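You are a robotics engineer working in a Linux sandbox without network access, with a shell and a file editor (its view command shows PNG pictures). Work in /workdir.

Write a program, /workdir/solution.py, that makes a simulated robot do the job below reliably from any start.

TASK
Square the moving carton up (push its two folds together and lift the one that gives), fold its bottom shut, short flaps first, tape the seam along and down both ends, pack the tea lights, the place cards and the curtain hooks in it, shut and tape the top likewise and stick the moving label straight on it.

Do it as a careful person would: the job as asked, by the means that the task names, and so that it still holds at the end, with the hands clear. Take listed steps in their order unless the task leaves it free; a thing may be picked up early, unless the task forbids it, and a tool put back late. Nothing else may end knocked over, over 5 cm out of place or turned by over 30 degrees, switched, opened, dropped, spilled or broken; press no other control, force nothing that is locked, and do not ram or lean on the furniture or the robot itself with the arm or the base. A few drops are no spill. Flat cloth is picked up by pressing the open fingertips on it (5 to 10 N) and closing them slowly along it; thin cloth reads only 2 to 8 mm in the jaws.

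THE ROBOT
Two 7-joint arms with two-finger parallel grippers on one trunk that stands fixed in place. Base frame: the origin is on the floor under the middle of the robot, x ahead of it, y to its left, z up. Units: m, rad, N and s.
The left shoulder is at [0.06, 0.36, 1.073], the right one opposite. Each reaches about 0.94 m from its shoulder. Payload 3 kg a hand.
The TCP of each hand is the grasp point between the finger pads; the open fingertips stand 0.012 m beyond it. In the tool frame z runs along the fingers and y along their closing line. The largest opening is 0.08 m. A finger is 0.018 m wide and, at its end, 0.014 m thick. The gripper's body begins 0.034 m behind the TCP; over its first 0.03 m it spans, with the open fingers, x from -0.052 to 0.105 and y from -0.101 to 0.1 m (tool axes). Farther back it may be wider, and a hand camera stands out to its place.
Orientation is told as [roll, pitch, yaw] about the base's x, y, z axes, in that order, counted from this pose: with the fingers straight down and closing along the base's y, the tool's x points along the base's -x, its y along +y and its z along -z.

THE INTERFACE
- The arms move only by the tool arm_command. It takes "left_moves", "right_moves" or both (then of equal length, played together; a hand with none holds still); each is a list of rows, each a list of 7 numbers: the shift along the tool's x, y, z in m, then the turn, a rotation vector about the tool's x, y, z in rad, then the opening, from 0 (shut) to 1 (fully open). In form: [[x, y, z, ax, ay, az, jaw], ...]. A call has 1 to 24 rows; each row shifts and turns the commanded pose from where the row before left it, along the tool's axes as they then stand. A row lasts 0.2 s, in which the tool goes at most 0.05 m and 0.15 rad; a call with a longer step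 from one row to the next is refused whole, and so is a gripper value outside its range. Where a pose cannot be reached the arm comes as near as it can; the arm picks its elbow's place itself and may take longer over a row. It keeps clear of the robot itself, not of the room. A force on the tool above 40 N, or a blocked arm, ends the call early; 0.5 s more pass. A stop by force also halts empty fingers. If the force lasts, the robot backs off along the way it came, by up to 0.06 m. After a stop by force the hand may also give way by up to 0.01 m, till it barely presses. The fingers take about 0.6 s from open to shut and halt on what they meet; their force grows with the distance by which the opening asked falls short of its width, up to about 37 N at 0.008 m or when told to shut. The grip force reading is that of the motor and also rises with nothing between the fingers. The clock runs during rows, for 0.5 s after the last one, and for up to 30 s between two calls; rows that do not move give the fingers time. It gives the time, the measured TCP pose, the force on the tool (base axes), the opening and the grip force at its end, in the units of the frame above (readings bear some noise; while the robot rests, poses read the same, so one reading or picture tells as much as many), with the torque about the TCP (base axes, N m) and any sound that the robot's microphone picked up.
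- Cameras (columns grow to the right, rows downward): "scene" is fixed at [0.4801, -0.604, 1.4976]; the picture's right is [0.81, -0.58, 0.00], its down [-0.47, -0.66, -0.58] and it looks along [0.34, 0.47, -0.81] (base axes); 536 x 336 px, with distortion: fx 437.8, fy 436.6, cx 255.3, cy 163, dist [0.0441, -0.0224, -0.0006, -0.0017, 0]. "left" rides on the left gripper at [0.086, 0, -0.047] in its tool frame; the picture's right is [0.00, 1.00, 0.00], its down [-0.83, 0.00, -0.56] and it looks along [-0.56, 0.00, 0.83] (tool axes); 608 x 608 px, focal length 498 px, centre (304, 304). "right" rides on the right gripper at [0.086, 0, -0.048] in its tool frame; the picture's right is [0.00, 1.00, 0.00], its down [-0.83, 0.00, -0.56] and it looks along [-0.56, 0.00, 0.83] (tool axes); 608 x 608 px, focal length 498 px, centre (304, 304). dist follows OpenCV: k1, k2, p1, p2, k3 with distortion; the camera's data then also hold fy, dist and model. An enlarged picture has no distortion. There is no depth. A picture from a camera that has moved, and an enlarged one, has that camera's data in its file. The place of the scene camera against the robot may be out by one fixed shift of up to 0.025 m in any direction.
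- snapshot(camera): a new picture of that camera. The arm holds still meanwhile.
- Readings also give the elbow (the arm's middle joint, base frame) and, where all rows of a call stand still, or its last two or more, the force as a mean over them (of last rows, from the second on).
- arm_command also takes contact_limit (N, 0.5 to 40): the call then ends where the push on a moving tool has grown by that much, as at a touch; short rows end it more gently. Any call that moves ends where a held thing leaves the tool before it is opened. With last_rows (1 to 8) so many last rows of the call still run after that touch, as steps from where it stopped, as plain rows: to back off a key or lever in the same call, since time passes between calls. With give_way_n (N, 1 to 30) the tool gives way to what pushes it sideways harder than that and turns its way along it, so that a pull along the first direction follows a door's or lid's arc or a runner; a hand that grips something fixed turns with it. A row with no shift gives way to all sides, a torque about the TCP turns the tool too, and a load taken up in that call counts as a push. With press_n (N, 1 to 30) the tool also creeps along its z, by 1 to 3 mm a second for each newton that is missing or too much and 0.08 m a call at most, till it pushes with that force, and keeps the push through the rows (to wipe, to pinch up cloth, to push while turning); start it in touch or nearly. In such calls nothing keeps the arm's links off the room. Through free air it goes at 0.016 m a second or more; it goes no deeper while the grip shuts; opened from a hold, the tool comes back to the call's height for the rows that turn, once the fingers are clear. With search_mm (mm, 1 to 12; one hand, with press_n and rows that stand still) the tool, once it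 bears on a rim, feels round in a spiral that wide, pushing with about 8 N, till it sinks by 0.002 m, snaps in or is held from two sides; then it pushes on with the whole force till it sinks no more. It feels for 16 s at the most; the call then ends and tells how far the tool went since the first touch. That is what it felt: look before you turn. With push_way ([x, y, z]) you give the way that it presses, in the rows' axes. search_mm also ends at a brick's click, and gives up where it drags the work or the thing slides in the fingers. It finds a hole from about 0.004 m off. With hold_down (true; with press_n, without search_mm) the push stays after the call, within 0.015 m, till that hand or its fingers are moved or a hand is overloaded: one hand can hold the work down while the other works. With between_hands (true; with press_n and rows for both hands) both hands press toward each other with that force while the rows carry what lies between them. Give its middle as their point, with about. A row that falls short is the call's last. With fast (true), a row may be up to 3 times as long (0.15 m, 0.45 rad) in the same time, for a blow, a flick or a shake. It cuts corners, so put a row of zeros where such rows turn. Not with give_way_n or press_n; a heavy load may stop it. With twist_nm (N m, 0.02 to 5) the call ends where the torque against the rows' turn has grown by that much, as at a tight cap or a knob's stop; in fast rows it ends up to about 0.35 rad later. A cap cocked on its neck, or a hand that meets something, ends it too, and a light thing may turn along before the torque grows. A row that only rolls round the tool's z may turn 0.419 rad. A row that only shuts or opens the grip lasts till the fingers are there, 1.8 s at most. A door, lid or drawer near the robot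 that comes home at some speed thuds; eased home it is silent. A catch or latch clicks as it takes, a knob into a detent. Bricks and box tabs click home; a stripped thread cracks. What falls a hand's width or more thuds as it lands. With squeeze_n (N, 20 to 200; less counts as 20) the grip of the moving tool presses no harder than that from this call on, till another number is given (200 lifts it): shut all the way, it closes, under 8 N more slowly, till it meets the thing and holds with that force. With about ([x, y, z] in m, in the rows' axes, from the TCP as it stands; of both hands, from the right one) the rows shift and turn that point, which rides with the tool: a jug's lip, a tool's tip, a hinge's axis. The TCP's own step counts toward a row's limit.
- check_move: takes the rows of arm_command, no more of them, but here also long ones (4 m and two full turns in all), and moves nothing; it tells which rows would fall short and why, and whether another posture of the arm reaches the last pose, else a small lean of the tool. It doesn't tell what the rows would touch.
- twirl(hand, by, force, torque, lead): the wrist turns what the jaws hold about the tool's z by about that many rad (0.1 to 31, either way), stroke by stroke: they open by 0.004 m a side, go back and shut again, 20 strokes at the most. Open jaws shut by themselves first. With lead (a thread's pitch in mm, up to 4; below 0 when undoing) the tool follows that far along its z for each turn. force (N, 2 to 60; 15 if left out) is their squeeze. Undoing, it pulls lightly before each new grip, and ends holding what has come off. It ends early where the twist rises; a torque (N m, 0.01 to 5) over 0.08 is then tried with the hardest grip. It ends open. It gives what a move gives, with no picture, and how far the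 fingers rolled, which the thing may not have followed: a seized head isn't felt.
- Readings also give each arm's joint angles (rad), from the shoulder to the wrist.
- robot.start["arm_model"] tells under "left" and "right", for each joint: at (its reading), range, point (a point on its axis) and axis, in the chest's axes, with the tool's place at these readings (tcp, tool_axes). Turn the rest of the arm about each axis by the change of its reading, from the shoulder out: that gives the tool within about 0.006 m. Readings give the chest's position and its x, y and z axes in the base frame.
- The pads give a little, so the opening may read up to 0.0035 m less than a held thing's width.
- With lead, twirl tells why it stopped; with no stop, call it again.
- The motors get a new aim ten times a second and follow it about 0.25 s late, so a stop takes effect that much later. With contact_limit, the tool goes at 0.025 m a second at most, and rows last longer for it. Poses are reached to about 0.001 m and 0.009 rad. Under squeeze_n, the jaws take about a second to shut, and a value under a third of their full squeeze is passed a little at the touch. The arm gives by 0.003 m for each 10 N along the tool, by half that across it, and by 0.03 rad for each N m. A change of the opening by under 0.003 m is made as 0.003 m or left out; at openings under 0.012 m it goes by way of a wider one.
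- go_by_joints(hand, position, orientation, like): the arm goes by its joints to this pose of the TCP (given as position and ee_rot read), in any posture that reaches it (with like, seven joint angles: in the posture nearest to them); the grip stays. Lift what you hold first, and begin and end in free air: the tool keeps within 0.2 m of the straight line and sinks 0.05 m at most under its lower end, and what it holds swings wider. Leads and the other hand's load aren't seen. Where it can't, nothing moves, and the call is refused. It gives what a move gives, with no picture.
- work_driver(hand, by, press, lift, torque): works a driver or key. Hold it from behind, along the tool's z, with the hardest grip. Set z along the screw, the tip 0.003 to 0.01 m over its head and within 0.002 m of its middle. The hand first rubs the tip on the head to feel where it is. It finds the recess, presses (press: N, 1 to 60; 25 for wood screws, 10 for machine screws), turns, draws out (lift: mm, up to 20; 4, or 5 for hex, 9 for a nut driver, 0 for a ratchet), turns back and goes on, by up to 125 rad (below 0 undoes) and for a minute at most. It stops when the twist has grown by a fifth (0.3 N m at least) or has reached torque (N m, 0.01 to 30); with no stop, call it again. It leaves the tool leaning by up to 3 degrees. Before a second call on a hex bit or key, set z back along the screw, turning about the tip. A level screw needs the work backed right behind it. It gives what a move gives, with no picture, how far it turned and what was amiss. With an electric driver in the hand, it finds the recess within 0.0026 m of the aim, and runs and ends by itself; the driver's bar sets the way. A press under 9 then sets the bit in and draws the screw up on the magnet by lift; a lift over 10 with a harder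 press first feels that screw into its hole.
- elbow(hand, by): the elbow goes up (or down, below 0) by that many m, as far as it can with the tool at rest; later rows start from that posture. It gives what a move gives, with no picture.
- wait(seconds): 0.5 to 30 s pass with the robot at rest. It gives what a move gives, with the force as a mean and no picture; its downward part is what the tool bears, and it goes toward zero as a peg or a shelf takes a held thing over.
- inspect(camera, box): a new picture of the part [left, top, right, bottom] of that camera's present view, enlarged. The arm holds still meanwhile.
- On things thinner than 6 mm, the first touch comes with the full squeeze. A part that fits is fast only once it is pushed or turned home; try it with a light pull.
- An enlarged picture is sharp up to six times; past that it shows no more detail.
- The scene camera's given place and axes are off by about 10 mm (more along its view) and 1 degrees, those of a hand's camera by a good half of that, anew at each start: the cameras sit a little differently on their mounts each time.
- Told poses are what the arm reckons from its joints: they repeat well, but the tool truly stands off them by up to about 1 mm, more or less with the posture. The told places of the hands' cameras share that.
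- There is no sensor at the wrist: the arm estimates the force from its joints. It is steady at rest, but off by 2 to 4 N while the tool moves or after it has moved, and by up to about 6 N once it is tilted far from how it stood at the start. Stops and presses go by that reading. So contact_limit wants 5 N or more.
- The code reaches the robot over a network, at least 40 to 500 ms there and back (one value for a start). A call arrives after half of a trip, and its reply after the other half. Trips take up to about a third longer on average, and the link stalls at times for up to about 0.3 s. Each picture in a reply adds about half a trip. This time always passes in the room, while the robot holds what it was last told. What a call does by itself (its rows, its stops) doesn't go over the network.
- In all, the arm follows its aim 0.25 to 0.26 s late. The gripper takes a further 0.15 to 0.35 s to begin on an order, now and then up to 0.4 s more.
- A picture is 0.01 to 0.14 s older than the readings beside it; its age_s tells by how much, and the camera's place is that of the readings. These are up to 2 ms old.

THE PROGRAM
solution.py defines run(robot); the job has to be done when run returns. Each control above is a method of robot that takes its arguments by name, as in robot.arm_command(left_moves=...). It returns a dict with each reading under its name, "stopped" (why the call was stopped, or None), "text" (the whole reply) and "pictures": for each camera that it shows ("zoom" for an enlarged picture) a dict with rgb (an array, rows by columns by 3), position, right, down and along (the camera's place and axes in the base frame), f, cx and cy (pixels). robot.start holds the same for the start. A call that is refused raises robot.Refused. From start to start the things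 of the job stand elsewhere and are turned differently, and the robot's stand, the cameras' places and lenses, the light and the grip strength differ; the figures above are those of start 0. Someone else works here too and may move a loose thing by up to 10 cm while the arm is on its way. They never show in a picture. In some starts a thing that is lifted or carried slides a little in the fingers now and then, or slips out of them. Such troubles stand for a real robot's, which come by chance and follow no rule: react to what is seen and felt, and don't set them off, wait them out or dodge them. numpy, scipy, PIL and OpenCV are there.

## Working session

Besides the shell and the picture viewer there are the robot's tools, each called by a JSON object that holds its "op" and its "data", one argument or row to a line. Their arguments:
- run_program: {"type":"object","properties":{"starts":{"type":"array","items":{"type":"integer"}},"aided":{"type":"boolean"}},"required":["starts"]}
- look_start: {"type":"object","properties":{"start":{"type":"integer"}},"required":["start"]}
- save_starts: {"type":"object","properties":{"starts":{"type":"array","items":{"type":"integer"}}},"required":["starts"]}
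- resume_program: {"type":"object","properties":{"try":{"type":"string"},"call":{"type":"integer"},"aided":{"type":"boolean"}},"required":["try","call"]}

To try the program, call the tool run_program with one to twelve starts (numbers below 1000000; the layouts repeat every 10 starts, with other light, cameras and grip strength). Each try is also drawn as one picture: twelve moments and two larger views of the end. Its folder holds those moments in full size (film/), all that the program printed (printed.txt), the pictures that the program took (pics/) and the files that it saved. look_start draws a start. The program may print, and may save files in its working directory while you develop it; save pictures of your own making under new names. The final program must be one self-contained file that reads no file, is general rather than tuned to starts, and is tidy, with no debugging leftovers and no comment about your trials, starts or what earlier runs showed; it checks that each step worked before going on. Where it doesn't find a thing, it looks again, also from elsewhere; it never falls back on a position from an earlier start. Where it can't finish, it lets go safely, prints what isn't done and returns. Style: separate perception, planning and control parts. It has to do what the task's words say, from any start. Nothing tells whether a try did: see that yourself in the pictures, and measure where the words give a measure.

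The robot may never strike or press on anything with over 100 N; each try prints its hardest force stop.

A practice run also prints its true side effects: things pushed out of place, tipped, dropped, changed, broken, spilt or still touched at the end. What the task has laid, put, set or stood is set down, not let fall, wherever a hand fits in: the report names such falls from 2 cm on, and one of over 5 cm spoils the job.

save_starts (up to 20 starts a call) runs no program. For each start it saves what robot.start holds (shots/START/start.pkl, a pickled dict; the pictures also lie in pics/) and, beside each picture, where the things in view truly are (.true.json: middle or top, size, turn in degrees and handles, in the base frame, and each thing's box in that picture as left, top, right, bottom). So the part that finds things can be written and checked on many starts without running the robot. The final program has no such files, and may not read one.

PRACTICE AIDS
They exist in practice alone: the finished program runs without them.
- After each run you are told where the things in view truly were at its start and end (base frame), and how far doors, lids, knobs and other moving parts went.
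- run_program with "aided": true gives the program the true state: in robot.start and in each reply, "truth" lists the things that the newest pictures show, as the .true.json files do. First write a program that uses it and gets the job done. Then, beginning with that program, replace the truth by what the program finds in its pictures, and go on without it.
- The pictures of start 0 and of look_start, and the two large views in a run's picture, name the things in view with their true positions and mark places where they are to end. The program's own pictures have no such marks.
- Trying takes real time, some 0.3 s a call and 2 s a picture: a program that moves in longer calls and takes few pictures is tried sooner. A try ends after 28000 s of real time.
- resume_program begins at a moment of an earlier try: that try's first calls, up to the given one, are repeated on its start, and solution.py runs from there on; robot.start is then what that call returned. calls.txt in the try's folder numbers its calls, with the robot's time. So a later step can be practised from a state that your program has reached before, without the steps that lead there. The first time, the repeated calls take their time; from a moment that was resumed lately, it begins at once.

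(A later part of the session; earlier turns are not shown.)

```bash
cd /workdir; cat dev/src/0a_geometry.py dev/src/0b_models.py dev/src/3_control.py
```

```text
"""Erect a moving carton, tape its bottom, pack it, tape its top and label it.

Parts: geometry, perception (what is where), planning (hand poses for each
step), control (arm motion) and the job, which looks, acts and checks in turn.
Lengths are in m and angles in degrees; poses are 4 x 4 matrices in the base frame.
"""
import itertools
from contextlib import suppress
from dataclasses import dataclass, replace
from functools import cached_property, lru_cache, partial

import cv2
import numpy as np
from numpy.linalg import inv, norm
from scipy.optimize import least_squares
from scipy.spatial.transform import Rotation


class Trouble(Exception):
    """A step did not go as planned."""


# ---------------------------------------------------------------------------
# Geometry
# ---------------------------------------------------------------------------

X, Y, Z = np.eye(3)
HANDS = ('left', 'right')
SIDE = {'left': 1, 'right': -1}


def sin(degrees):
    return np.sin(np.radians(degrees))


def cos(degrees):
    return np.cos(np.radians(degrees))


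def wrap(degrees, period=360):
    return (degrees + period / 2) % period - period / 2


def unit(vector):
    vector = np.asarray(vector, float)
    return vector / norm(vector, axis=-1, keepdims=True)


def frame(origin=(0, 0, 0), axes=np.eye(3)):
    pose = np.eye(4)
    pose[:3, :3], pose[:3, 3] = axes, origin
    return pose


def shift(x=0.0, y=0.0, z=0.0):
    return frame((x, y, z))


def rx(degrees):
    c, s = cos(degrees), sin(degrees)
    return frame(axes=[[1, 0, 0], [0, c, -s], [0, s, c]])


def ry(degrees):
    c, s = cos(degrees), sin(degrees)
    return frame(axes=[[c, 0, s], [0, 1, 0], [-s, 0, c]])


def rz(degrees):
    c, s = cos(degrees), sin(degrees)
    return frame(axes=[[c, -s, 0], [s, c, 0], [0, 0, 1]])


def nudge(change):
    """The pose for a shift (m) followed by a rotation vector (degrees)."""
    return frame(change[:3], cv2.Rodrigues(np.radians(change[3:6]))[0])


def slid(pose, values):
    """A pose shifted over the table and turned about the vertical."""
    return frame(place(pose) + (*values[:2], 0), rz(values[2])[:3, :3] @ pose[:3, :3])


def apply(pose, points):
    points = np.asarray(points, float)
    return (points.reshape(-1, 3) @ pose[:3, :3].T + pose[:3, 3]).reshape(points.shape)


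def place(pose):
    return pose[:3, 3].copy()


def heading(pose):
    return np.degrees(np.arctan2(pose[1, 0], pose[0, 0]))


def upside_down(pose):
    return pose[2, 2] < -0.5


def on_edge(pose):
    return abs(pose[2, 2]) < 0.5


def turn_between(first, second):
    """The rotation vector (rad, in the first pose's axes) that leads to the second."""
    return Rotation.from_matrix(first[:3, :3].T @ second[:3, :3]).as_rotvec()


def apart(first, second):
    """The distance and the angle between two poses."""
    return norm(place(first) - place(second)), np.degrees(norm(turn_between(first, second)))


def between(first, second, share):
    turn = Rotation.from_rotvec(share * turn_between(first, second)).as_matrix()
    return frame(place(first) + share * (place(second) - place(first)), first[:3, :3] @ turn)


def pointing(along, camera_side):
    """Tool axes with the fingers along one direction and the camera toward the other."""
    z = unit(along)
    x = unit(camera_side - z * np.dot(camera_side, z))
    return frame(axes=np.column_stack([x, np.cross(z, x), z]))


def span(first, last, step):
    """Evenly spaced values from first to last, at most step apart."""
    return np.linspace(first, last, int(np.ceil(abs(last - first) / step - 1e-9)) + 1)


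@dataclass
class Box:
    pose: np.ndarray
    size: tuple

    def distance(self, points):
        """How far each point lies outside the box (below 0 inside)."""
        beyond = np.abs(apply(inv(self.pose), points)) - np.array(self.size) / 2
        return norm(np.maximum(beyond, 0), axis=-1) + np.minimum(beyond.max(axis=-1), 0)

    def corners(self):
        signs = np.array(list(itertools.product((-1, 1), repeat=3)))
        return apply(self.pose, signs * np.array(self.size) / 2)


def box_from(pose, x, y, z):
    """The box that covers these ranges in the axes of a pose."""
    ranges = np.array([x, y, z], float)
    return Box(pose @ frame(ranges.mean(axis=1)), tuple(np.abs(ranges[:, 1] - ranges[:, 0])))


# ---------------------------------------------------------------------------
# What the things and the hands measure
# ---------------------------------------------------------------------------

TABLE = 0.74
BOARD_SIZE = (0.35, 0.26, 0.009)
BOARD_TOP = TABLE + BOARD_SIZE[2]
PACK_SIZES = {'tea lights': (0.082, 0.042, 0.042), 'place cards': (0.095, 0.052, 0.030),
              'curtain hooks': (0.075, 0.045, 0.034)}
PACK_COLOURS = {'tea lights': 'teal', 'place cards': 'white', 'curtain hooks': 'yellow'}
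LABEL_SIZE = (0.114, 0.076)
LABEL_HEIGHT = 0.824

# The carton: between the middles of its walls, and from the middle of a wall to its hinges.
LENGTH, WIDTH, FLAP, PLY = 0.223, 0.164, 0.080, 0.0035
LONG_HINGE, SHORT_HINGE, FACE = 0.051, 0.047, 0.049
STANDING, CLOSED = LONG_HINGE + FLAP, LONG_HINGE + PLY / 2
FLAT_WIDTH = 0.383
FLAPS = NEAR, FAR, LEFT, RIGHT = range(4)

# The tape gun, from the middle of its roller; it lies on its side, the handle toward -y.
ROLLER_RADIUS, ROLL_RADIUS, ROLL_CENTRE = 0.012, 0.0545, (-0.0605, -0.106)
HANDLE = (-0.045, -0.023), (-0.295, -0.166), (-0.017, 0.017)
PLATE = (-0.076, -0.076), (-0.076, -0.182), (-0.019, -0.182), (-0.008, -0.048), (0.003, -0.003), (-0.007, 0.003)
GRIP_SPOT, GUN_HEIGHT = (-0.034, -0.185), TABLE + 0.029
HUB = shift(*ROLL_CENTRE)

# How the hub rests when the gun lies on either side, and when it stands on its tail and its roller or its roll.
GUN_LIES = [shift(z=GUN_HEIGHT), shift(z=GUN_HEIGHT) @ rx(4) @ ry(180),
            shift(z=TABLE + 0.0595) @ rx(6.8) @ ry(90), shift(z=TABLE + ROLL_RADIUS) @ rx(21.4) @ ry(-90)]

OPENING, TIP, FINGER = 0.08, 0.012, 0.009
SHOULDER = {hand: np.array([0.06, 0.36 * SIDE[hand], 1.073]) for hand in HANDS}
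CAMERA = shift(0.086, 0, -0.047) @ ry(-34.26) @ rz(90)


def hand_boxes(pose, gap, fingers=True):
    parts = [((-0.024, 0.024), (-0.101, 0.101), (-0.105, -0.034)),
             ((-0.052, 0.0), (-0.018, 0.018), (-0.080, -0.042)),
             ((0.0, 0.112), (-0.018, 0.018), (-0.080, -0.047)),
             ((-0.047, 0.047), (-0.047, 0.047), (-0.300, -0.105))]
    for side in (1, -1) if fingers else ():
        parts.append(((-FINGER, FINGER), (side * gap / 2, side * (gap / 2 + 0.014)), (-0.008, TIP)))
        parts.append(((-0.011, 0.011), (side * gap / 2, side * (gap / 2 + 0.024)), (-0.034, -0.008)))
    return [box_from(pose, *part) for part in parts]


def gun_boxes(pose):
    """Boxes that cover the handle, the roll and the head."""
    hub = pose @ HUB
    roll = [box_from(hub @ rz(turn), (-0.052, 0.052), (-0.0215, 0.0215), (-0.029, 0.024))
            for turn in (0, 45, 90, 135)]
    return [box_from(pose, *HANDLE), box_from(pose, (-0.05, 0.012), (-0.06, 0.012), (-0.029, 0.026)),
            Box(hub, (0.028, 0.028, 0.058)), *roll]


def feeder_box(label):
    return box_from(label, (-0.034, 0.086), (-0.060, 0.060), (BOARD_TOP - LABEL_HEIGHT, 0))


def label_box(label):
    return Box(label, (*LABEL_SIZE, 0.0004))


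@dataclass(frozen=True)
class Carton:
    """The opened carton: x runs along its seam and z toward the flaps called upper."""

    pose: np.ndarray
    corner: float = 90.0
    upper: tuple = (0.0, 0.0, 0.0, 0.0)
    lower: tuple = (0.0, 0.0, 0.0, 0.0)

    @property
    def face(self):
        """The middle of the plane in which the upper flaps are hinged."""
        return self.pose @ shift(z=FACE)

    @property
    def loose_flaps(self):
        """The upper flaps that are neither pressed flat nor caught under a long one."""
        free = FLAPS if max(self.upper[LEFT:]) < 25 else (LEFT, RIGHT)
        return [flap for flap in free if self.upper[flap] < 89]

    @property
    def top(self):
        """The middle of the outside of the shut upper flaps."""
        return self.pose @ shift(z=CLOSED)

    def folded(self, angles):
        return replace(self, upper=tuple(angles.get(flap, old) for flap, old in enumerate(self.upper)))

    def wall(self, flap):
        """A wall's middle, with x along it and y inward, and its length."""
        if flap in (NEAR, FAR):
            side = 1 if flap == FAR else -1
            return self.pose @ shift(side * LENGTH / 2) @ rz(self.corner + 90 - 90 * side), WIDTH
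        side = 1 if flap == LEFT else -1
        middle = side * WIDTH / 2 * np.array([cos(self.corner), sin(self.corner)])
        return self.pose @ shift(*middle) @ rz(90 + 90 * side), LENGTH

    def flap_box(self, flap, end=1):
        wall, length = self.wall(flap)
        hinge = SHORT_HINGE if flap in (NEAR, FAR) else LONG_HINGE
        angle = (self.upper if end > 0 else self.lower)[flap]
        half = length / 2 - (0.0055 if flap in (NEAR, FAR) else 0.0015)
        return box_from(wall @ shift(z=end * hinge) @ rx(-end * angle),
                        (-half, half), (-PLY / 2, PLY / 2), (0, end * FLAP))

    def boxes(self):
        walls = []
        for flap in FLAPS:
            wall, length = self.wall(flap)
            height = 2 * (SHORT_HINGE if flap in (NEAR, FAR) else LONG_HINGE)
            walls.append(Box(wall, (length + (-PLY if flap in (NEAR, FAR) else PLY), PLY, height)))
        return walls + [self.flap_box(flap, end) for end in (1, -1) for flap in FLAPS]


@dataclass
class Scene:
    """What lies on the table besides the carton."""

    table_edge: float
    board: Box
    label: np.ndarray
    gun: np.ndarray
    packs: dict

    def obstacles(self, without=None):
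        packs = [box for name, box in self.packs.items() if name != without]
        gun = [] if without == 'gun' else gun_boxes(self.gun)
        return [self.board, feeder_box(self.label), label_box(self.label), *gun, *packs]


# ---------------------------------------------------------------------------
# Control
# ---------------------------------------------------------------------------

class OutOfReach(Trouble):
    """The robot refused a move."""


class Slipped(Trouble):
    """A held thing left the fingers."""


class Arms:
    """Moves the hands along waypoints and tells when they do not get there."""

    ZERO_AXES = np.diag([-1.0, 1.0, -1.0])
    ROWS_PER_CALL = 24

    def __init__(self, robot):
        self.robot = robot
        self.reply = robot.start
        self.posture = {hand: list(robot.start[hand + '_joint angles']) for hand in HANDS}
        self.aim = {hand: self.pose(hand) for hand in HANDS}
        self.jaw = {hand: min(1.0, self.gap(hand) / OPENING) for hand in HANDS}
        self.adrift = set()
        self.heard = ''

    def pose(self, hand):
        turn = Rotation.from_euler('xyz', self.reply[hand + '_ee_rot']).as_matrix()
        return frame(self.reply[hand + '_position'], turn @ self.ZERO_AXES)

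    def gap(self, hand):
        return self.reply[hand + '_finger_gap']

    def grip_force(self, hand):
        return self.reply[hand + '_grasp_force']

    def force(self, hand):
        return np.array(self.reply[hand + '_force'], float)

    def _order(self, control, **arguments):
        """Give the robot an order and tell why it was stopped, if it was."""
        try:
            self.reply = control(**arguments)
        except self.robot.Refused as refusal:
            raise OutOfReach(f'the robot refused: {refusal}') from refusal
        self.heard += ' '.join(line for line in self.reply['text'].splitlines() if 'heard' in line)
        return self.reply['stopped']

    def listen(self):
        """The sounds since the last call of this method."""
        heard, self.heard = self.heard, ''
        return heard

    def _stations(self, paths, speed, turn_speed):
        """For each hand its pose and its jaw, at first and after each row; the hands keep in step."""
        stations, limits = {hand: [(self.aim[hand], self.jaw[hand])] for hand in paths}, np.array([speed, turn_speed])
        for index in range(max(map(len, paths.values()))):
            legs = {}
            for hand, path in paths.items():
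                (start, jaw), goal = stations[hand][-1], path[min(index, len(path) - 1)]
                legs[hand] = (start, jaw), goal if isinstance(goal, tuple) else (goal, jaw)
            count = max(1, np.max([apart(start, goal) for (start, _), (goal, _) in legs.values()] / limits))
            for hand, ((start, first_jaw), (goal, jaw)) in legs.items():
                stations[hand] += [(between(start, goal, share), first_jaw + share * (jaw - first_jaw))
                                   for share in span(0, count, 1)[1:] / count]
        return stations

    def _play(self, stations, options):
        """Lead the hands through their stations in one call, and tell why it was stopped, if it was."""
        def row(start, goal, jaw):
            return np.r_[place(inv(start) @ goal), turn_between(start, goal), np.clip(jaw, 0, 1)].tolist()

        rows = {hand + '_moves': [row(start, *goal) for (start, _), goal in itertools.pairwise(way)]
                for hand, way in stations.items()}
        stopped = self._order(self.robot.arm_command, **rows, **options)
        for hand, way in stations.items():
            self.aim[hand], self.jaw[hand] = way[-1]
        return stopped

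    def move(self, left=None, right=None, speed=0.045, turn_speed=8.0, hold=0, jaws=None, slack=0.005, **options):
        """Follow waypoints, each a pose or (pose, jaw); the speeds are per row.

        With a contact_limit it returns whether a touch ended the move. Any other stop raises Trouble,
        and so does a hand that strays on the way or, unless the slack is None, falls short at the end.
        """
        paths = {hand: path if isinstance(path, list) else [path]
                 for hand, path in zip(HANDS, (left, right)) if path is not None}
        for hand, jaw in (jaws or {}).items():
            self.jaw[hand] = jaw
            paths.setdefault(hand, [self.aim[hand]])
        stations = {hand: way + way[-1:] * hold for hand, way in self._stations(paths, speed, turn_speed).items()}
        count = max(map(len, stations.values())) - 1
        for rows in np.array_split(np.arange(count), -(-count // self.ROWS_PER_CALL)):
            if rows[0]:
                self._require_arrival(paths, 0.03)
            stopped = self._play({hand: way[rows[0]:rows[-1] + 2] for hand, way in stations.items()}, options)
            if stopped:
                self._settle(HANDS)
                if 'contact_limit' in options and 'as much as was asked' in stopped:
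                    return True
                raise (Slipped if 'left the tool' in stopped else Trouble)(f'the arm stopped: {stopped}')
        if 'press_n' in options:
            self._settle(paths)
        elif slack:
            self.aim.update({hand: self.pose(hand) for hand in self.adrift & paths.keys()})
            self.adrift -= paths.keys()
            self._require_arrival(paths, slack)
        return False

    def _require_arrival(self, hands, slack):
        for hand in hands:
            distance, angle = apart(self.pose(hand), self.aim[hand])
            load = norm(self.force(hand))
            if distance > slack + 0.0008 * load or angle > 600 * slack + 0.4 * load:
                self._settle(hands)
                raise Trouble(f'the {hand} hand fell short by {distance:.3f} m and {angle:.0f} degrees')

    def together(self, grips, **options):
        """Move both hands through waypoints that give a pose for each."""
        self.move(*([grip[hand] for grip in grips] for hand in HANDS), **options)

    def lower(self, **goals):
        """Go the last bit toward a thing, where nothing should be in the way."""
        if self.move(**goals, speed=0.005, contact_limit=8):
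            raise Trouble('something is in the way of the hand')

    def require_squeeze(self, least):
        """Make sure that the hands press on something between them."""
        across = unit(place(self.pose('left')) - place(self.pose('right')))
        if (self.force('left') - self.force('right')) @ across / 2 < least:
            raise Trouble('the hands do not have the carton between them')

    def _settle(self, hands):
        """Go on from where the hands stand; since a load shifts them, do so once more after the next move."""
        for hand in hands:
            self.aim[hand] = self.pose(hand)
            self.adrift.add(hand)

    def trim(self):
        """With both hands at rest in free air, take up what they stand off their aims."""
        self.aim = {hand: self.pose(hand) for hand in HANDS}

    def grip(self, hand, jaw):
        """Open or shut the fingers and tell the gap that they come to."""
        self.move(jaws={hand: jaw}, hold=3)
        return self.gap(hand)

    def swing(self, hand, pose):
        """Go to a pose in free air by the joints, in the arm's usual posture."""
        if np.allclose(pose, self.aim[hand]):
            return
        angles = Rotation.from_matrix(pose[:3, :3] @ self.ZERO_AXES).as_euler('xyz')
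        stopped = self._order(self.robot.go_by_joints, hand=hand, position=place(pose).tolist(),
                              orientation=angles.tolist(), like=self.posture[hand])
        if stopped:
            self._settle([hand])
            raise Trouble(f'the arm stopped: {stopped}')
        self.aim[hand] = pose
        self.adrift.discard(hand)

    def wait(self, seconds):
        self._order(self.robot.wait, seconds=seconds)

    def picture(self, hand):
        return self.robot.snapshot(camera=hand)['pictures'][hand]
```

```bash
cd /workdir; cat dev/src/2_planning.py
```

```text
# ---------------------------------------------------------------------------
# Planning
# ---------------------------------------------------------------------------

TABLE_BOX = box_from(np.eye(4), (0, 2), (-1, 1), (0, TABLE))


def down(camera_side):
    """The tool with its fingertips at the origin, pointing down."""
    return pointing(-Z, camera_side) @ shift(z=-TIP)


def fingertips(face, x, y, height, lean=0.0, camera_side=Y):
    """The fingertips at a point over a face, the wrist leaning toward the face's +y."""
    return face @ shift(x, y, height) @ rx(-lean) @ down(camera_side)


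def raised(pose, height):
    return shift(z=height) @ pose


def viewpoint(target, azimuth, pitch, distance):
    """The tool pose from which the hand's camera looks at a target."""
    camera = frame(target) @ rz(azimuth) @ ry(pitch) @ shift(-distance) @ ry(90) @ rz(90)
    return camera @ inv(CAMERA)


def reach_margin(hand, pose):
    """By how much the arm could stretch further at a pose."""
    wrist = apply(pose, (0, 0, -0.21)) - SHOULDER[hand]
    along = wrist @ pose[:3, 2]
    return 0.719 - np.hypot(along, norm(wrist - along * pose[:3, 2]) - 0.088)


def vantage(hand, target, azimuth, pitch):
    """A viewpoint on the hand's own side, drawn back as far as the arm needs."""
    poses = [viewpoint(target, -azimuth * SIDE[hand], pitch, distance) for distance in span(0.5, 0.7, 0.02)]
    return max(poses, key=lambda pose: min(reach_margin(hand, pose), 0.04))


def points_down(pose):
    return pose[2, 2] < -0.7


def wrist_angle(hand, pose):
    """How far the arm must turn a hand that points down; the two arms mirror each other."""
    back = SHOULDER[hand] - place(pose)
    return (SIDE[hand] * (heading(pose) - np.degrees(np.arctan2(back[1], back[0]))) + 195) % 360 - 195


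def wrist_can_turn(hand, pose):
    return -172 < wrist_angle(hand, pose) < 150


def turning_way(hand, start, goal):
    """Waypoints for a hand that points down, turning the way that its last joint allows."""
    turn = wrap(heading(goal) - heading(start))
    turn += 360 * round((SIDE[hand] * (wrist_angle(hand, goal) - wrist_angle(hand, start)) - turn) / 360)
    unturned = slid(goal, (0, 0, -turn))
    return [slid(between(start, unturned, share), (0, 0, turn * share)) for share in (1 / 3, 2 / 3)] + [goal]


def skin(boxes, step=0.012):
    """Points on the surfaces of boxes."""
    points = []
    for box in boxes:
        half = np.array(box.size) / 2
        grid = np.stack(np.meshgrid(*(span(-h, h, step) for h in half)), axis=-1).reshape(-1, 3)
        points.append(apply(box.pose, grid[(np.abs(grid) > half - 1e-6).any(axis=1)]))
    return np.vstack(points)


def clearance(points, obstacles):
    middle = points.mean(axis=0)
    radius = norm(points - middle, axis=1).max()
    near = [box for box in obstacles if box.distance(middle) < radius + 0.05]
    return min([0.05] + [box.distance(points).min() for box in near])


def best_of(candidates, cost, margins):
    """The candidate whose cost plus shortfall of margins is least; margins come cheapest first."""
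    best, least = None, np.inf
    for candidate in sorted(candidates, key=cost):
        total = cost(candidate)
        if total >= least:
            break
        for margin in margins(candidate):
            total += 1000 * min(margin, 0) ** 2 - min(margin, 0)
            if total >= least:
                break
        else:
            best, least = candidate, total
    return best


HAND = skin(hand_boxes(np.eye(4), 0.048))
SHEET = skin([box_from(np.eye(4), (-STANDING, STANDING), (-FLAT_WIDTH / 2, FLAT_WIDTH / 2), (0.004, 0.004))])
FOOTPRINT = skin([box_from(np.eye(4), (-0.185, 0.185), (-0.085, 0.085), (0.004, 0.004)),
                  box_from(np.eye(4), (-0.15, 0.15), (-0.14, 0.14), (0.004, 0.004))], 0.02)


# -- squaring up

SQUEEZED, PINCHED, FIRM, RELEASED = 0.364, 0.347, 0.009, 0.273
OVERFOLD, ROLLING_HEIGHT = 135, 0.245

# Arguments of rocking_grip: the folds are pushed well past square, since the carton springs back.
OPENING_STATIONS = ((45, 0, 9, 15, 0.012), (50, 0.5, 15, 25, 0.01), (55, 1, 28, 35, 0.009),
                    (66, 1, 40, 45, 0.008, -0.008), (85, 1, 50, 50, 0.003, -0.02), (95, 1, 60, 60, 0.002, -0.02),
                    (105, 1, 88, 88, 0.002, -0.02, 0.004), (105, 1, 88, 88, 0.002, -0.02, 0.009),
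                    (120, 1, 88, 88, 0.002, -0.02, 0.009), (OVERFOLD, 1, 88, 88, 0, -0.02, 0.009),
                    (OVERFOLD, 1, 88, 88, FIRM, -0.02, 0.009))


def fold_grip(middle, length, rise, left_lean, right_lean, roll=0.0):
    """Both hands, each with an edge of its fingertips on one of the carton's two folds."""
    half = np.array([0, cos(rise), -sin(rise)]) * length / 2
    return {'left': middle @ ry(roll) @ frame(half) @ rx(-left_lean) @ down(Y) @ shift(FINGER),
            'right': middle @ frame(-half) @ ry(0.69 * roll) @ rx(right_lean) @ down(Y) @ shift(-FINGER)}


def flat_grip(flat, width, lift=0.0, height=0.0):
    """The hands at the folds of the flat carton, the right one lifted."""
    left, right = 0.0036 + height, 0.0078 + height + lift
    rise = np.degrees(np.arctan2(right - left, width))
    return fold_grip(flat @ shift(z=(left + right) / 2), np.hypot(width, right - left), rise, 9, 12)


def diagonal(corner):
    """The distance between the two folds at this angle between the walls."""
    return np.hypot(LENGTH + WIDTH * cos(corner), WIDTH * sin(corner))


def rocking_grip(flat, corner, share, left_lean, right_lean, squeeze, aside=0.0, height=0.0):
    """The hands at the folds of the opening carton, which rocks over its lowest corner.

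    The share tells how far the line between the folds has come level.
    """
    foot = np.array([0, PINCHED / 2 - LENGTH + aside, 0.0036 + 0.002 * share + height])
    tilt = share * np.degrees(np.arcsin(WIDTH * sin(corner) / diagonal(corner)))
    left = foot + LENGTH * np.array([0, cos(tilt), sin(tilt)])
    right = foot + WIDTH * np.array([0, -cos(corner - tilt), sin(corner - tilt)])
    rise = np.degrees(np.arcsin((right[2] - left[2]) / diagonal(corner)))
    return fold_grip(flat @ frame((left + right) / 2), diagonal(corner) - squeeze, rise, left_lean, right_lean)


def level_grip(spot, height, length, roll=90):
    """Both hands level at the folds; at a roll of 90 degrees the carton stands on its flaps."""
    return fold_grip(spot @ shift(z=height), length, 0, 88, 88, roll)


def flat_margins(flat, scene):
    """How well the hands can open the flat carton where it lies, the gun being out of the way."""
    obstacles = scene.obstacles(without='gun')
    grips = [flat_grip(flat, width) for width in (FLAT_WIDTH + 0.011, PINCHED)]
    inside = flat[0, 3] - scene.table_edge
    yield min(inside - 0.035, 0.15 * (inside - 0.06))
    yield 0.001 * (8 - heading(flat))  # turned farther, it brings the left wrist close to its limits
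    yield from (0.1 * (grips[0][side][0, 3] - scene.table_edge - 0.05) for side in HANDS)
    yield from (reach_margin(side, grips[1][side]) - 0.018 for side in HANDS)
    yield reach_margin('right', rocking_grip(flat, *OPENING_STATIONS[6])['right']) - 0.012
    yield clearance(apply(flat, SHEET), obstacles) - 0.012
    yield from (clearance(apply(grip[side], HAND), obstacles) - 0.016 for grip in grips for side in HANDS)


def plan_flat_place(flat, scene):
    """Where near its present place the flat carton can be opened; it turns only as it travels."""
    def moved(change):
        return shift(*change[:2]) @ flat @ rz(change[2])

    changes = [change for change in itertools.product(span(-0.18, 0.06, 0.01), span(-0.1, 0.14, 0.01), span(-25, 25, 5))
               if 0.003 * abs(change[2]) <= np.hypot(*change[:2])]
    return moved(best_of(changes, lambda change: 0.03 * np.hypot(*change[:2]) + 2e-4 * abs(change[2]),
                         lambda change: flat_margins(moved(change), scene)))


def plan_standing_spot(work, scene):
    """Where the carton is set down with both hands level at its folds."""
    obstacles = scene.obstacles(without='gun')

    def spot(change):
        return shift(*change[:2]) @ frame(place(work)) @ rz(change[2])

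    def margins(change):
        grips = [level_grip(spot(change), STANDING, length) for length in (diagonal(OVERFOLD), RELEASED + 0.01)]
        yield spot(change)[0, 3] - scene.table_edge - 0.07
        yield from (reach_margin(side, grip[side]) - 0.015 for side in HANDS for grip in grips)
        yield clearance(apply(spot(change), FOOTPRINT), obstacles) - 0.015
        yield from (clearance(apply(grip[side], HAND), obstacles) - 0.025 for side in HANDS for grip in grips)

    changes = itertools.product(span(-0.04, 0.04, 0.02), span(-0.16, 0.1, 0.01), span(-10, 20, 5))
    return spot(best_of(changes, lambda c: 0.02 * np.hypot(*c[:2]) + 1e-4 * abs(c[2]), margins))


def plan_gun_place(scene, flats, spot, work):
    """Where the gun leaves room for the carton and for the right hand beside it."""
    grips = [flat_grip(flats[-1], FLAT_WIDTH + 0.02), level_grip(spot, STANDING, RELEASED + 0.01),
             *(wall_grip(work, roll, 0, 0.03, True) for roll in (90, 135, 180))]
    points = np.vstack([apply(spot, FOOTPRINT), *(apply(flat, SHEET) for flat in flats),
                        *(apply(grip['right'], HAND) for grip in grips)])

    def margins(change):
        gun = shift(*change) @ scene.gun
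        yield apply(gun, (*ROLL_CENTRE, 0))[0] - scene.table_edge - 0.12
        yield from (reach_margin('right', raised(gun @ GUN_GRIP, height)) - 0.025 for height in (0, 0.2))
        yield clearance(points, gun_boxes(gun)) - 0.018

    changes = itertools.product(span(-0.06, 0, 0.02), span(-0.18, 0, 0.01))
    return shift(*best_of(changes, lambda change: 0.02 * np.hypot(*change), margins)) @ scene.gun


# -- flaps

def crease_path(carton, flap):
    """Shut fingertips that ride on a short flap's free edge and fold it in; they also pin the carton."""
    hinge = carton.wall(flap)[0] @ shift(z=SHORT_HINGE)
    axes = frame(axes=carton.pose[:3, :3]) @ rx(25) @ down(Y)

    def at(angle, radius=FLAP - 0.0045):
        return frame(apply(hinge, (0, radius * sin(angle), radius * cos(angle) + 0.004 * sin(angle) + 0.004))) @ axes

    arc = [at(angle) for angle in span(carton.upper[flap], 100, 5)]
    above = raised(arc[0], carton.face[2, 3] + 0.15 - arc[0][2, 3])
    return [above, raised(arc[0], 0.012)], arc


def short_flap_hold(face, height=-0.001):
    """The open right hand on the free edges of both short flaps."""
    return fingertips(face, 0, -0.004, height, -27)


def long_flap_push(face, hand, angle):
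    """A nearly level hand on the outside of the long flap on its side."""
    radius = np.interp(angle, (0, 45, 60, 75), (0.074, 0.055, 0.052, 0.048))
    across = WIDTH / 2 + 0.001 - radius * sin(angle) + 0.002 * cos(angle)
    height = 0.002 + radius * cos(angle) + 0.010 * sin(angle)
    return fingertips(face, 0, SIDE[hand] * across, height, SIDE[hand] * np.interp(angle, (60, 88), (80, 70)))


def long_flap_press(face, angle, off=0.0):
    """The left hand's fingertips flat on the outside of the left long flap."""
    lean = max(90 - angle, 15)
    off += PLY / 2 + FINGER * sin(lean + angle - 90)
    return fingertips(face, -0.045, WIDTH / 2 - 0.062 * sin(angle) + off * cos(angle),
                      LONG_HINGE - FACE + 0.062 * cos(angle) + off * sin(angle), lean)


def beside_long_flap(face, hand):
    """The way of a hand from above to the outside of its long flap."""
    upright = long_flap_push(face, hand, 0)
    return [shift(0, SIDE[hand] * 0.05, 0.12) @ upright, shift(y=SIDE[hand] * 0.05) @ upright]


def long_flap_hold(face, angle, extra=0.0):
    """The left hand and its jaw across the seam at the near end, a finger on each long flap."""
    pose = face @ shift(-0.075, 0, 0.008 + 0.067 * cos(angle) + extra) @ ry(-25) @ down(-X)
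    return pose, min(1.0, (WIDTH + 0.002 - 0.134 * sin(angle)) / OPENING)


def side_hold(face, height):
    """The left hand on the left long flap, beside the path of the tape gun."""
    return fingertips(face, -0.02, 0.06, height + 0.003, 23)


def splay_grip(face, across, height):
    return {hand: fingertips(face, -0.015, SIDE[hand] * across, height, SIDE[hand] * 20, SIDE[hand] * Y)
            for hand in HANDS}


# -- taping

# Grips on the gun's handle. The first is that for taping: its lean lets the tail bear on the hand if the gun droops.
GUN_GRIPS = [shift(*GRIP_SPOT) @ shift(y=-back) @ rx(lean) @ pointing(-Z, -Y) @ rz(turn)
             for back in (0, 0.025) for lean in (12, 0) for turn in (0, 180)]
GUN_GRIP = GUN_GRIPS[0]

# Grips on the tail of a gun that lies upside down.
TAIL_GRIPS = [shift(GRIP_SPOT[0], HANDLE[1][0] + 0.018) @ pointing(Z, side * Y) for side in (1, -1)]
HANGING = 0.33


def laying_over(gun, grip):
    """The way of a hand from which the gun hangs by its tail: it swings through and comes to lie on its other side."""
    def tail(ahead, height, lean):
        return gun @ shift(0, ahead, height) @ frame(place(grip)) @ rx(lean) @ frame(axes=grip[:3, :3]) @ ry(180)

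    swing = [tail(0.08, HANGING, 0), tail(0.08, HANGING, -35), tail(0.2, HANGING, 35)]
    return swing, [tail(0.2 * (1 - cos(share)), HANGING * sin(share), 35 * sin(share)) for share in span(90, 0, 10)]


def tipping_way(top, side, travel):
    """Shut fingertips beside the top of a standing thing and past it, as steep as the right arm's reach allows."""
    outward = unit((top - SHOULDER['right']) * (1, 1, 0))
    ways = [[frame(top + across * side) @ pointing(outward * sin(lean) - Z * cos(lean), -outward) @ shift(z=-TIP)
             for across in (-0.06, travel)] for lean in span(10, 50, 5)]
    return max(ways, key=lambda way: min(0.025, *(reach_margin('right', raised(pose, 0.04)) for pose in way)))


def can_take_gun(gun, grip, obstacles=()):
    """Whether the right hand gets at the gun with a grip, and can lift it."""
    poses = [raised(gun @ grip, height) for height in span(0, 0.2, 0.05)]
    return (wrist_can_turn('right', poses[0]) and min(reach_margin('right', pose) for pose in poses) > 0.008
            and min(clearance(apply(pose, HAND), [*obstacles, *gun_boxes(gun)]) for pose in poses) > 0.004)


def gun_at(face, x, height, slant):
    """The gun over the seam, its roller at (x, height), the handle slanting up toward the robot."""
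    return face @ shift(x, 0, height) @ ry(slant) @ frame(axes=np.column_stack([-Z, X, -Y]))


END = (LENGTH + PLY) / 2 + ROLLER_RADIUS
TOP = CLOSED - FACE + ROLLER_RADIUS
LEG = -0.045
UPRIGHT, LOW = 86, 28

# Stations of the roller: x, height and slant. Where they lie in the carton, the give of arm and grip presses the
# tape on. A weak grip lets the gun pry the jaws open. Two more figures allow for that: a twist of the hand against
# the gun, and how far the handle creeps out of the jaws meanwhile.
TAPE_APPROACH = [(END + 0.012, 0.04, UPRIGHT), (END + 0.008, LEG, UPRIGHT)]
TAPE_TOUCH = [(END - 0.014, LEG, UPRIGHT)]
TAPE_PARTING = [(-END + 0.011, LEG, LOW), (-END - 0.012, LEG, 35), (-END - 0.028, LEG + 0.01, 40),
                (-END - 0.028, 0.08, 40)]


def weakness(grip_force):
    return np.interp(grip_force, (20, 32), (1, 0))


def pry(gap):
    """By how many degrees the gun's handle stands askew in jaws that show this gap."""
    return np.interp(gap, (0.0222, 0.0268, 0.030, 0.0357), (0, 13, 20, 30))


def far_strokes(weak):
    """Hard onto the far end, up that wall, and over its edge."""
    return ([(END - 0.014, LEG, 85, 4 * weak), (END - 0.014, LEG, 85, 22 * weak, 0.004 * weak)],
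            [(END - 0.018, 0, 78, 22 * weak, 0.005 * weak)],
            [(END - 0.022, TOP - 0.005, 76, 16 * weak, 0.003 * weak),
             (END - 0.045, TOP - 0.008, 76, 6 * weak, 0.003 * weak),
             (0.03, TOP - 0.008, 76, 0, 0.003 * weak)])


def seam_strokes(weak):
    """Along the seam, and over the near edge."""
    creep = 0.003 * weak
    return [*([(x, TOP - 0.008, slant, 0, creep)] for x, slant in ((-0.015, 76), (-0.06, 76), (-0.108, 66))),
            [(-END - 0.008, TOP - 0.007, 52, 0, creep), (-END - 0.008, -0.008, 34, 0, creep)]]


def near_stroke(weak):
    """Onto the near end and down that wall."""
    twist, creep = -18 * weak, 0.004 * weak
    return [(-END + 0.011, -0.008, LOW, 0, creep), (-END + 0.011, -0.008, LOW, twist, creep),
            (-END + 0.011, LEG + 0.008 * weak, LOW, twist, creep)]


# -- turning over

def rolled(ground, roll, clear=0.0):
    """The carton rolled away from the robot over a place; at roll 0 its open flaps are down."""
    height = (LENGTH + PLY) / 2 * sin(roll) + max(STANDING * cos(roll), -CLOSED * cos(roll))
    return ground @ shift(z=height + clear) @ ry(roll)


def wall_grip(ground, roll, clear, gap, second=False):
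    """Both hands level against the long walls, for the first or the second quarter turn."""
    spot = apply(rolled(ground, roll, clear), (-0.05, 0, -0.036 if second else 0.022))
    spin = roll - (180 if second else 45)
    lean = 13 * cos(spin)
    across = (WIDTH + PLY) / 2 + gap + FINGER * abs(sin(lean))
    return {hand: frame(spot, ground[:3, :3]) @ ry(spin) @ shift(y=side * across) @ rx(side * lean)
            @ pointing(-side * Y, Z) @ shift(z=-TIP) for hand, side in SIDE.items()}


# -- packing and labelling

PACK_LEAN, PACK_DEPTH = 15, 0.014

# The hands, turns, leans, tilts and offsets to choose from for a grasp.
STOWING_GRASPS = ['right'], (0, 180), [PACK_LEAN], [0], (0, -0.012, 0.012)
ALL_GRASPS = HANDS, (0, 180), (-35, -25, -15, 0, 15, 25, 35), span(-21, 21, 7), span(-0.022, 0.022, 0.011)
LABEL_PLACE = shift(y=0.04)  # the middle of the left long flap
LABEL_LAYING = (0.006, 0.085), (-0.02, 0.064), (-0.033, 0.032), (-0.038, 0.02)


def in_carton(face, x, height, tilt=0.0, y=0.0):
    """The right hand inside the carton, the fingertips this far over its floor."""
    return face @ shift(x, y, height - FACE - SHORT_HINGE + PLY / 2) @ ry(tilt) @ rx(PACK_LEAN) @ down(Y)


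def stow_path(carton, size, under=None):
    """The way of a held pack into the carton: to the near end, or onto a pile of some height in the middle."""
    rest = size[2] - PACK_DEPTH
    if under is None:
        stations = [(0, 0.093, 0), (-0.02, 0.063, 15), (-0.045, 0.048, 32), (-0.047, rest + 0.008, 32)]
    else:
        stations = [(0.002, 0.1, 0), (0.002, under + rest, 0)]
    hand, boxes = skin(hand_boxes(np.eye(4), 0.06)), carton.boxes()
    long_sides = boxes[2:4] + boxes[6:8]

    def room(y):
        return min(0.008, clearance(apply(in_carton(carton.face, *stations[-1], y), hand), long_sides)) - 0.01 * abs(y)

    y = max(span(-0.02, 0.01, 0.002), key=room)
    return [in_carton(carton.face, *station, y) for station in [(0, 0.22, 0), *stations]]


def pack_grasp(pack, turn, lean, tilt=0.0, offset=0.0):
    """A grasp across a pack's width, the wrist leaning away from the camera."""
    top = pack.pose @ rz(turn) @ shift(offset, 0, pack.size[2] / 2 - PACK_DEPTH)
    return top @ rx(tilt) @ ry(-lean) @ down(X)


def plan_grasp(choices, pack, obstacles, room=0.003):
    """The hand and the pose for the plainest grasp of a pack that is within reach and has room, or None."""
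    points = skin(hand_boxes(np.eye(4), pack.size[1] + 0.02))

    def margins(choice):
        hand, pose = choice[0], pack_grasp(pack, *choice[1:])
        yield 0 if wrist_can_turn(hand, pose) else -1
        yield min(reach_margin(hand, pose), reach_margin(hand, raised(pose, 0.18))) - 0.015
        for height in span(0, 0.12, 0.03):
            yield clearance(apply(raised(pose, height), points), obstacles + [TABLE_BOX]) - 0.008

    def cost(choice):
        hand, turn, lean, tilt, offset = choice
        return (1e-3 * (hand == 'right') + 1e-6 * abs(wrap(heading(pack.pose) + turn - 90))
                + 2e-5 * abs(lean) + 1e-5 * tilt ** 2 + 0.03 * abs(offset))

    best = best_of(itertools.product(*choices), cost, margins)
    return (best[0], pack_grasp(pack, *best[1:])) if min(margins(best)) + 0.008 > room else None


def plan_relay(hand, pack, grasp, board, obstacles):
    """A free place on the board where a pack can be put so that the right hand gets at it."""
    held = inv(pack.pose) @ grasp
    points = skin(hand_boxes(np.eye(4), pack.size[1] + 0.02))

    def placed(spot):
        pose = board.pose @ shift(spot[0], spot[1], (BOARD_SIZE[2] + pack.size[2]) / 2) @ rz(spot[2])
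        return Box(pose, pack.size)

    def margins(spot):
        box = placed(spot)
        grasps = (hand, box.pose @ held), ('right', pack_grasp(box, 0 if spot[2] > 0 else 180, PACK_LEAN))
        yield from (0 if wrist_can_turn(*grasp) else -1 for grasp in grasps)
        yield from (reach_margin(side, raised(pose, height)) - 0.022 for side, pose in grasps for height in (0, 0.18))
        yield clearance(skin([box]), obstacles) - 0.015
        for (_, pose), height in itertools.product(grasps, span(0, 0.12, 0.04)):
            yield clearance(apply(raised(pose, height), points), obstacles) - 0.014

    spots = itertools.product(span(-0.145, -0.025, 0.01), span(-0.095, 0.045, 0.01), (90, -90, 60, -120))
    return placed(best_of(spots, lambda spot: 0.005 * (spot[0] + spot[1] + 1) + 2e-4 * (abs(spot[2]) != 90), margins))


def label_grip(surface, x, height, lean=40):
    """The left hand at the near end of a label, one finger over it and one under it."""
    return surface @ shift(x, 0, height) @ ry(-lean) @ down(Y)


def label_dab(surface, x, height):
    """The right hand's fingertips across a label."""
    return surface @ shift(x, 0, height + 0.003) @ rz(15) @ ry(17) @ down(X)


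def plan_work_place(scene):
    """The place on the table where both arms can do every step on the carton."""
    obstacles, hand = scene.obstacles(without='gun'), skin(hand_boxes(np.eye(4), 0.04))
    body = skin([box_from(np.eye(4), (-0.13, 0.13), (-0.085, 0.085), (0.0, 0.05))], 0.02)
    bottom, top = (shift(z=height + FACE) for height in (STANDING, CLOSED))
    grips = [wall_grip(np.eye(4), roll, 0, 0.012, second) for roll, second in
             ((0, False), (90, False), (90, True), (135, True), (180, True))]
    poses = {'left': [long_flap_hold(top, 90)[0], side_hold(top, 0), long_flap_press(top, 90),
                      splay_grip(top, 0.055, 0.06)['left'], label_grip(top @ LABEL_PLACE, 0.006, 0.09),
                      *(grip['left'] for grip in grips)],
             'right': [gun_at(top, END + 0.012, LEG, UPRIGHT) @ GUN_GRIP, in_carton(top, -0.047, 0.037, 32),
                       gun_at(bottom, END + 0.012, 0.04, UPRIGHT) @ GUN_GRIP]}

    def ground(spot):
        return shift(*spot[:2], TABLE) @ rz(spot[2])

    def margins(spot):
        yield spot[0] - 0.085 - scene.table_edge
        reaches = [reach_margin(side, ground(spot) @ pose) for side in HANDS for pose in poses[side]]
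        yield from (min(reach - 0.018, 0.25 * (reach - 0.045)) for reach in reaches)
        yield 2 * (clearance(apply(ground(spot), body), obstacles) - 0.045)
        for grip in grips[2:]:
            yield from (2 * (clearance(apply(ground(spot) @ grip[side], hand), obstacles) - 0.01) for side in HANDS)

    spots = itertools.product(span(0.62, 0.74, 0.01), span(-0.4, -0.1, 0.01), span(-15, 10, 2.5))
    return ground(best_of(spots, lambda spot: 0.01 * np.hypot(spot[0] - 0.67, spot[1] + 0.22) + 2e-5 * abs(spot[2]),
                          margins))
```

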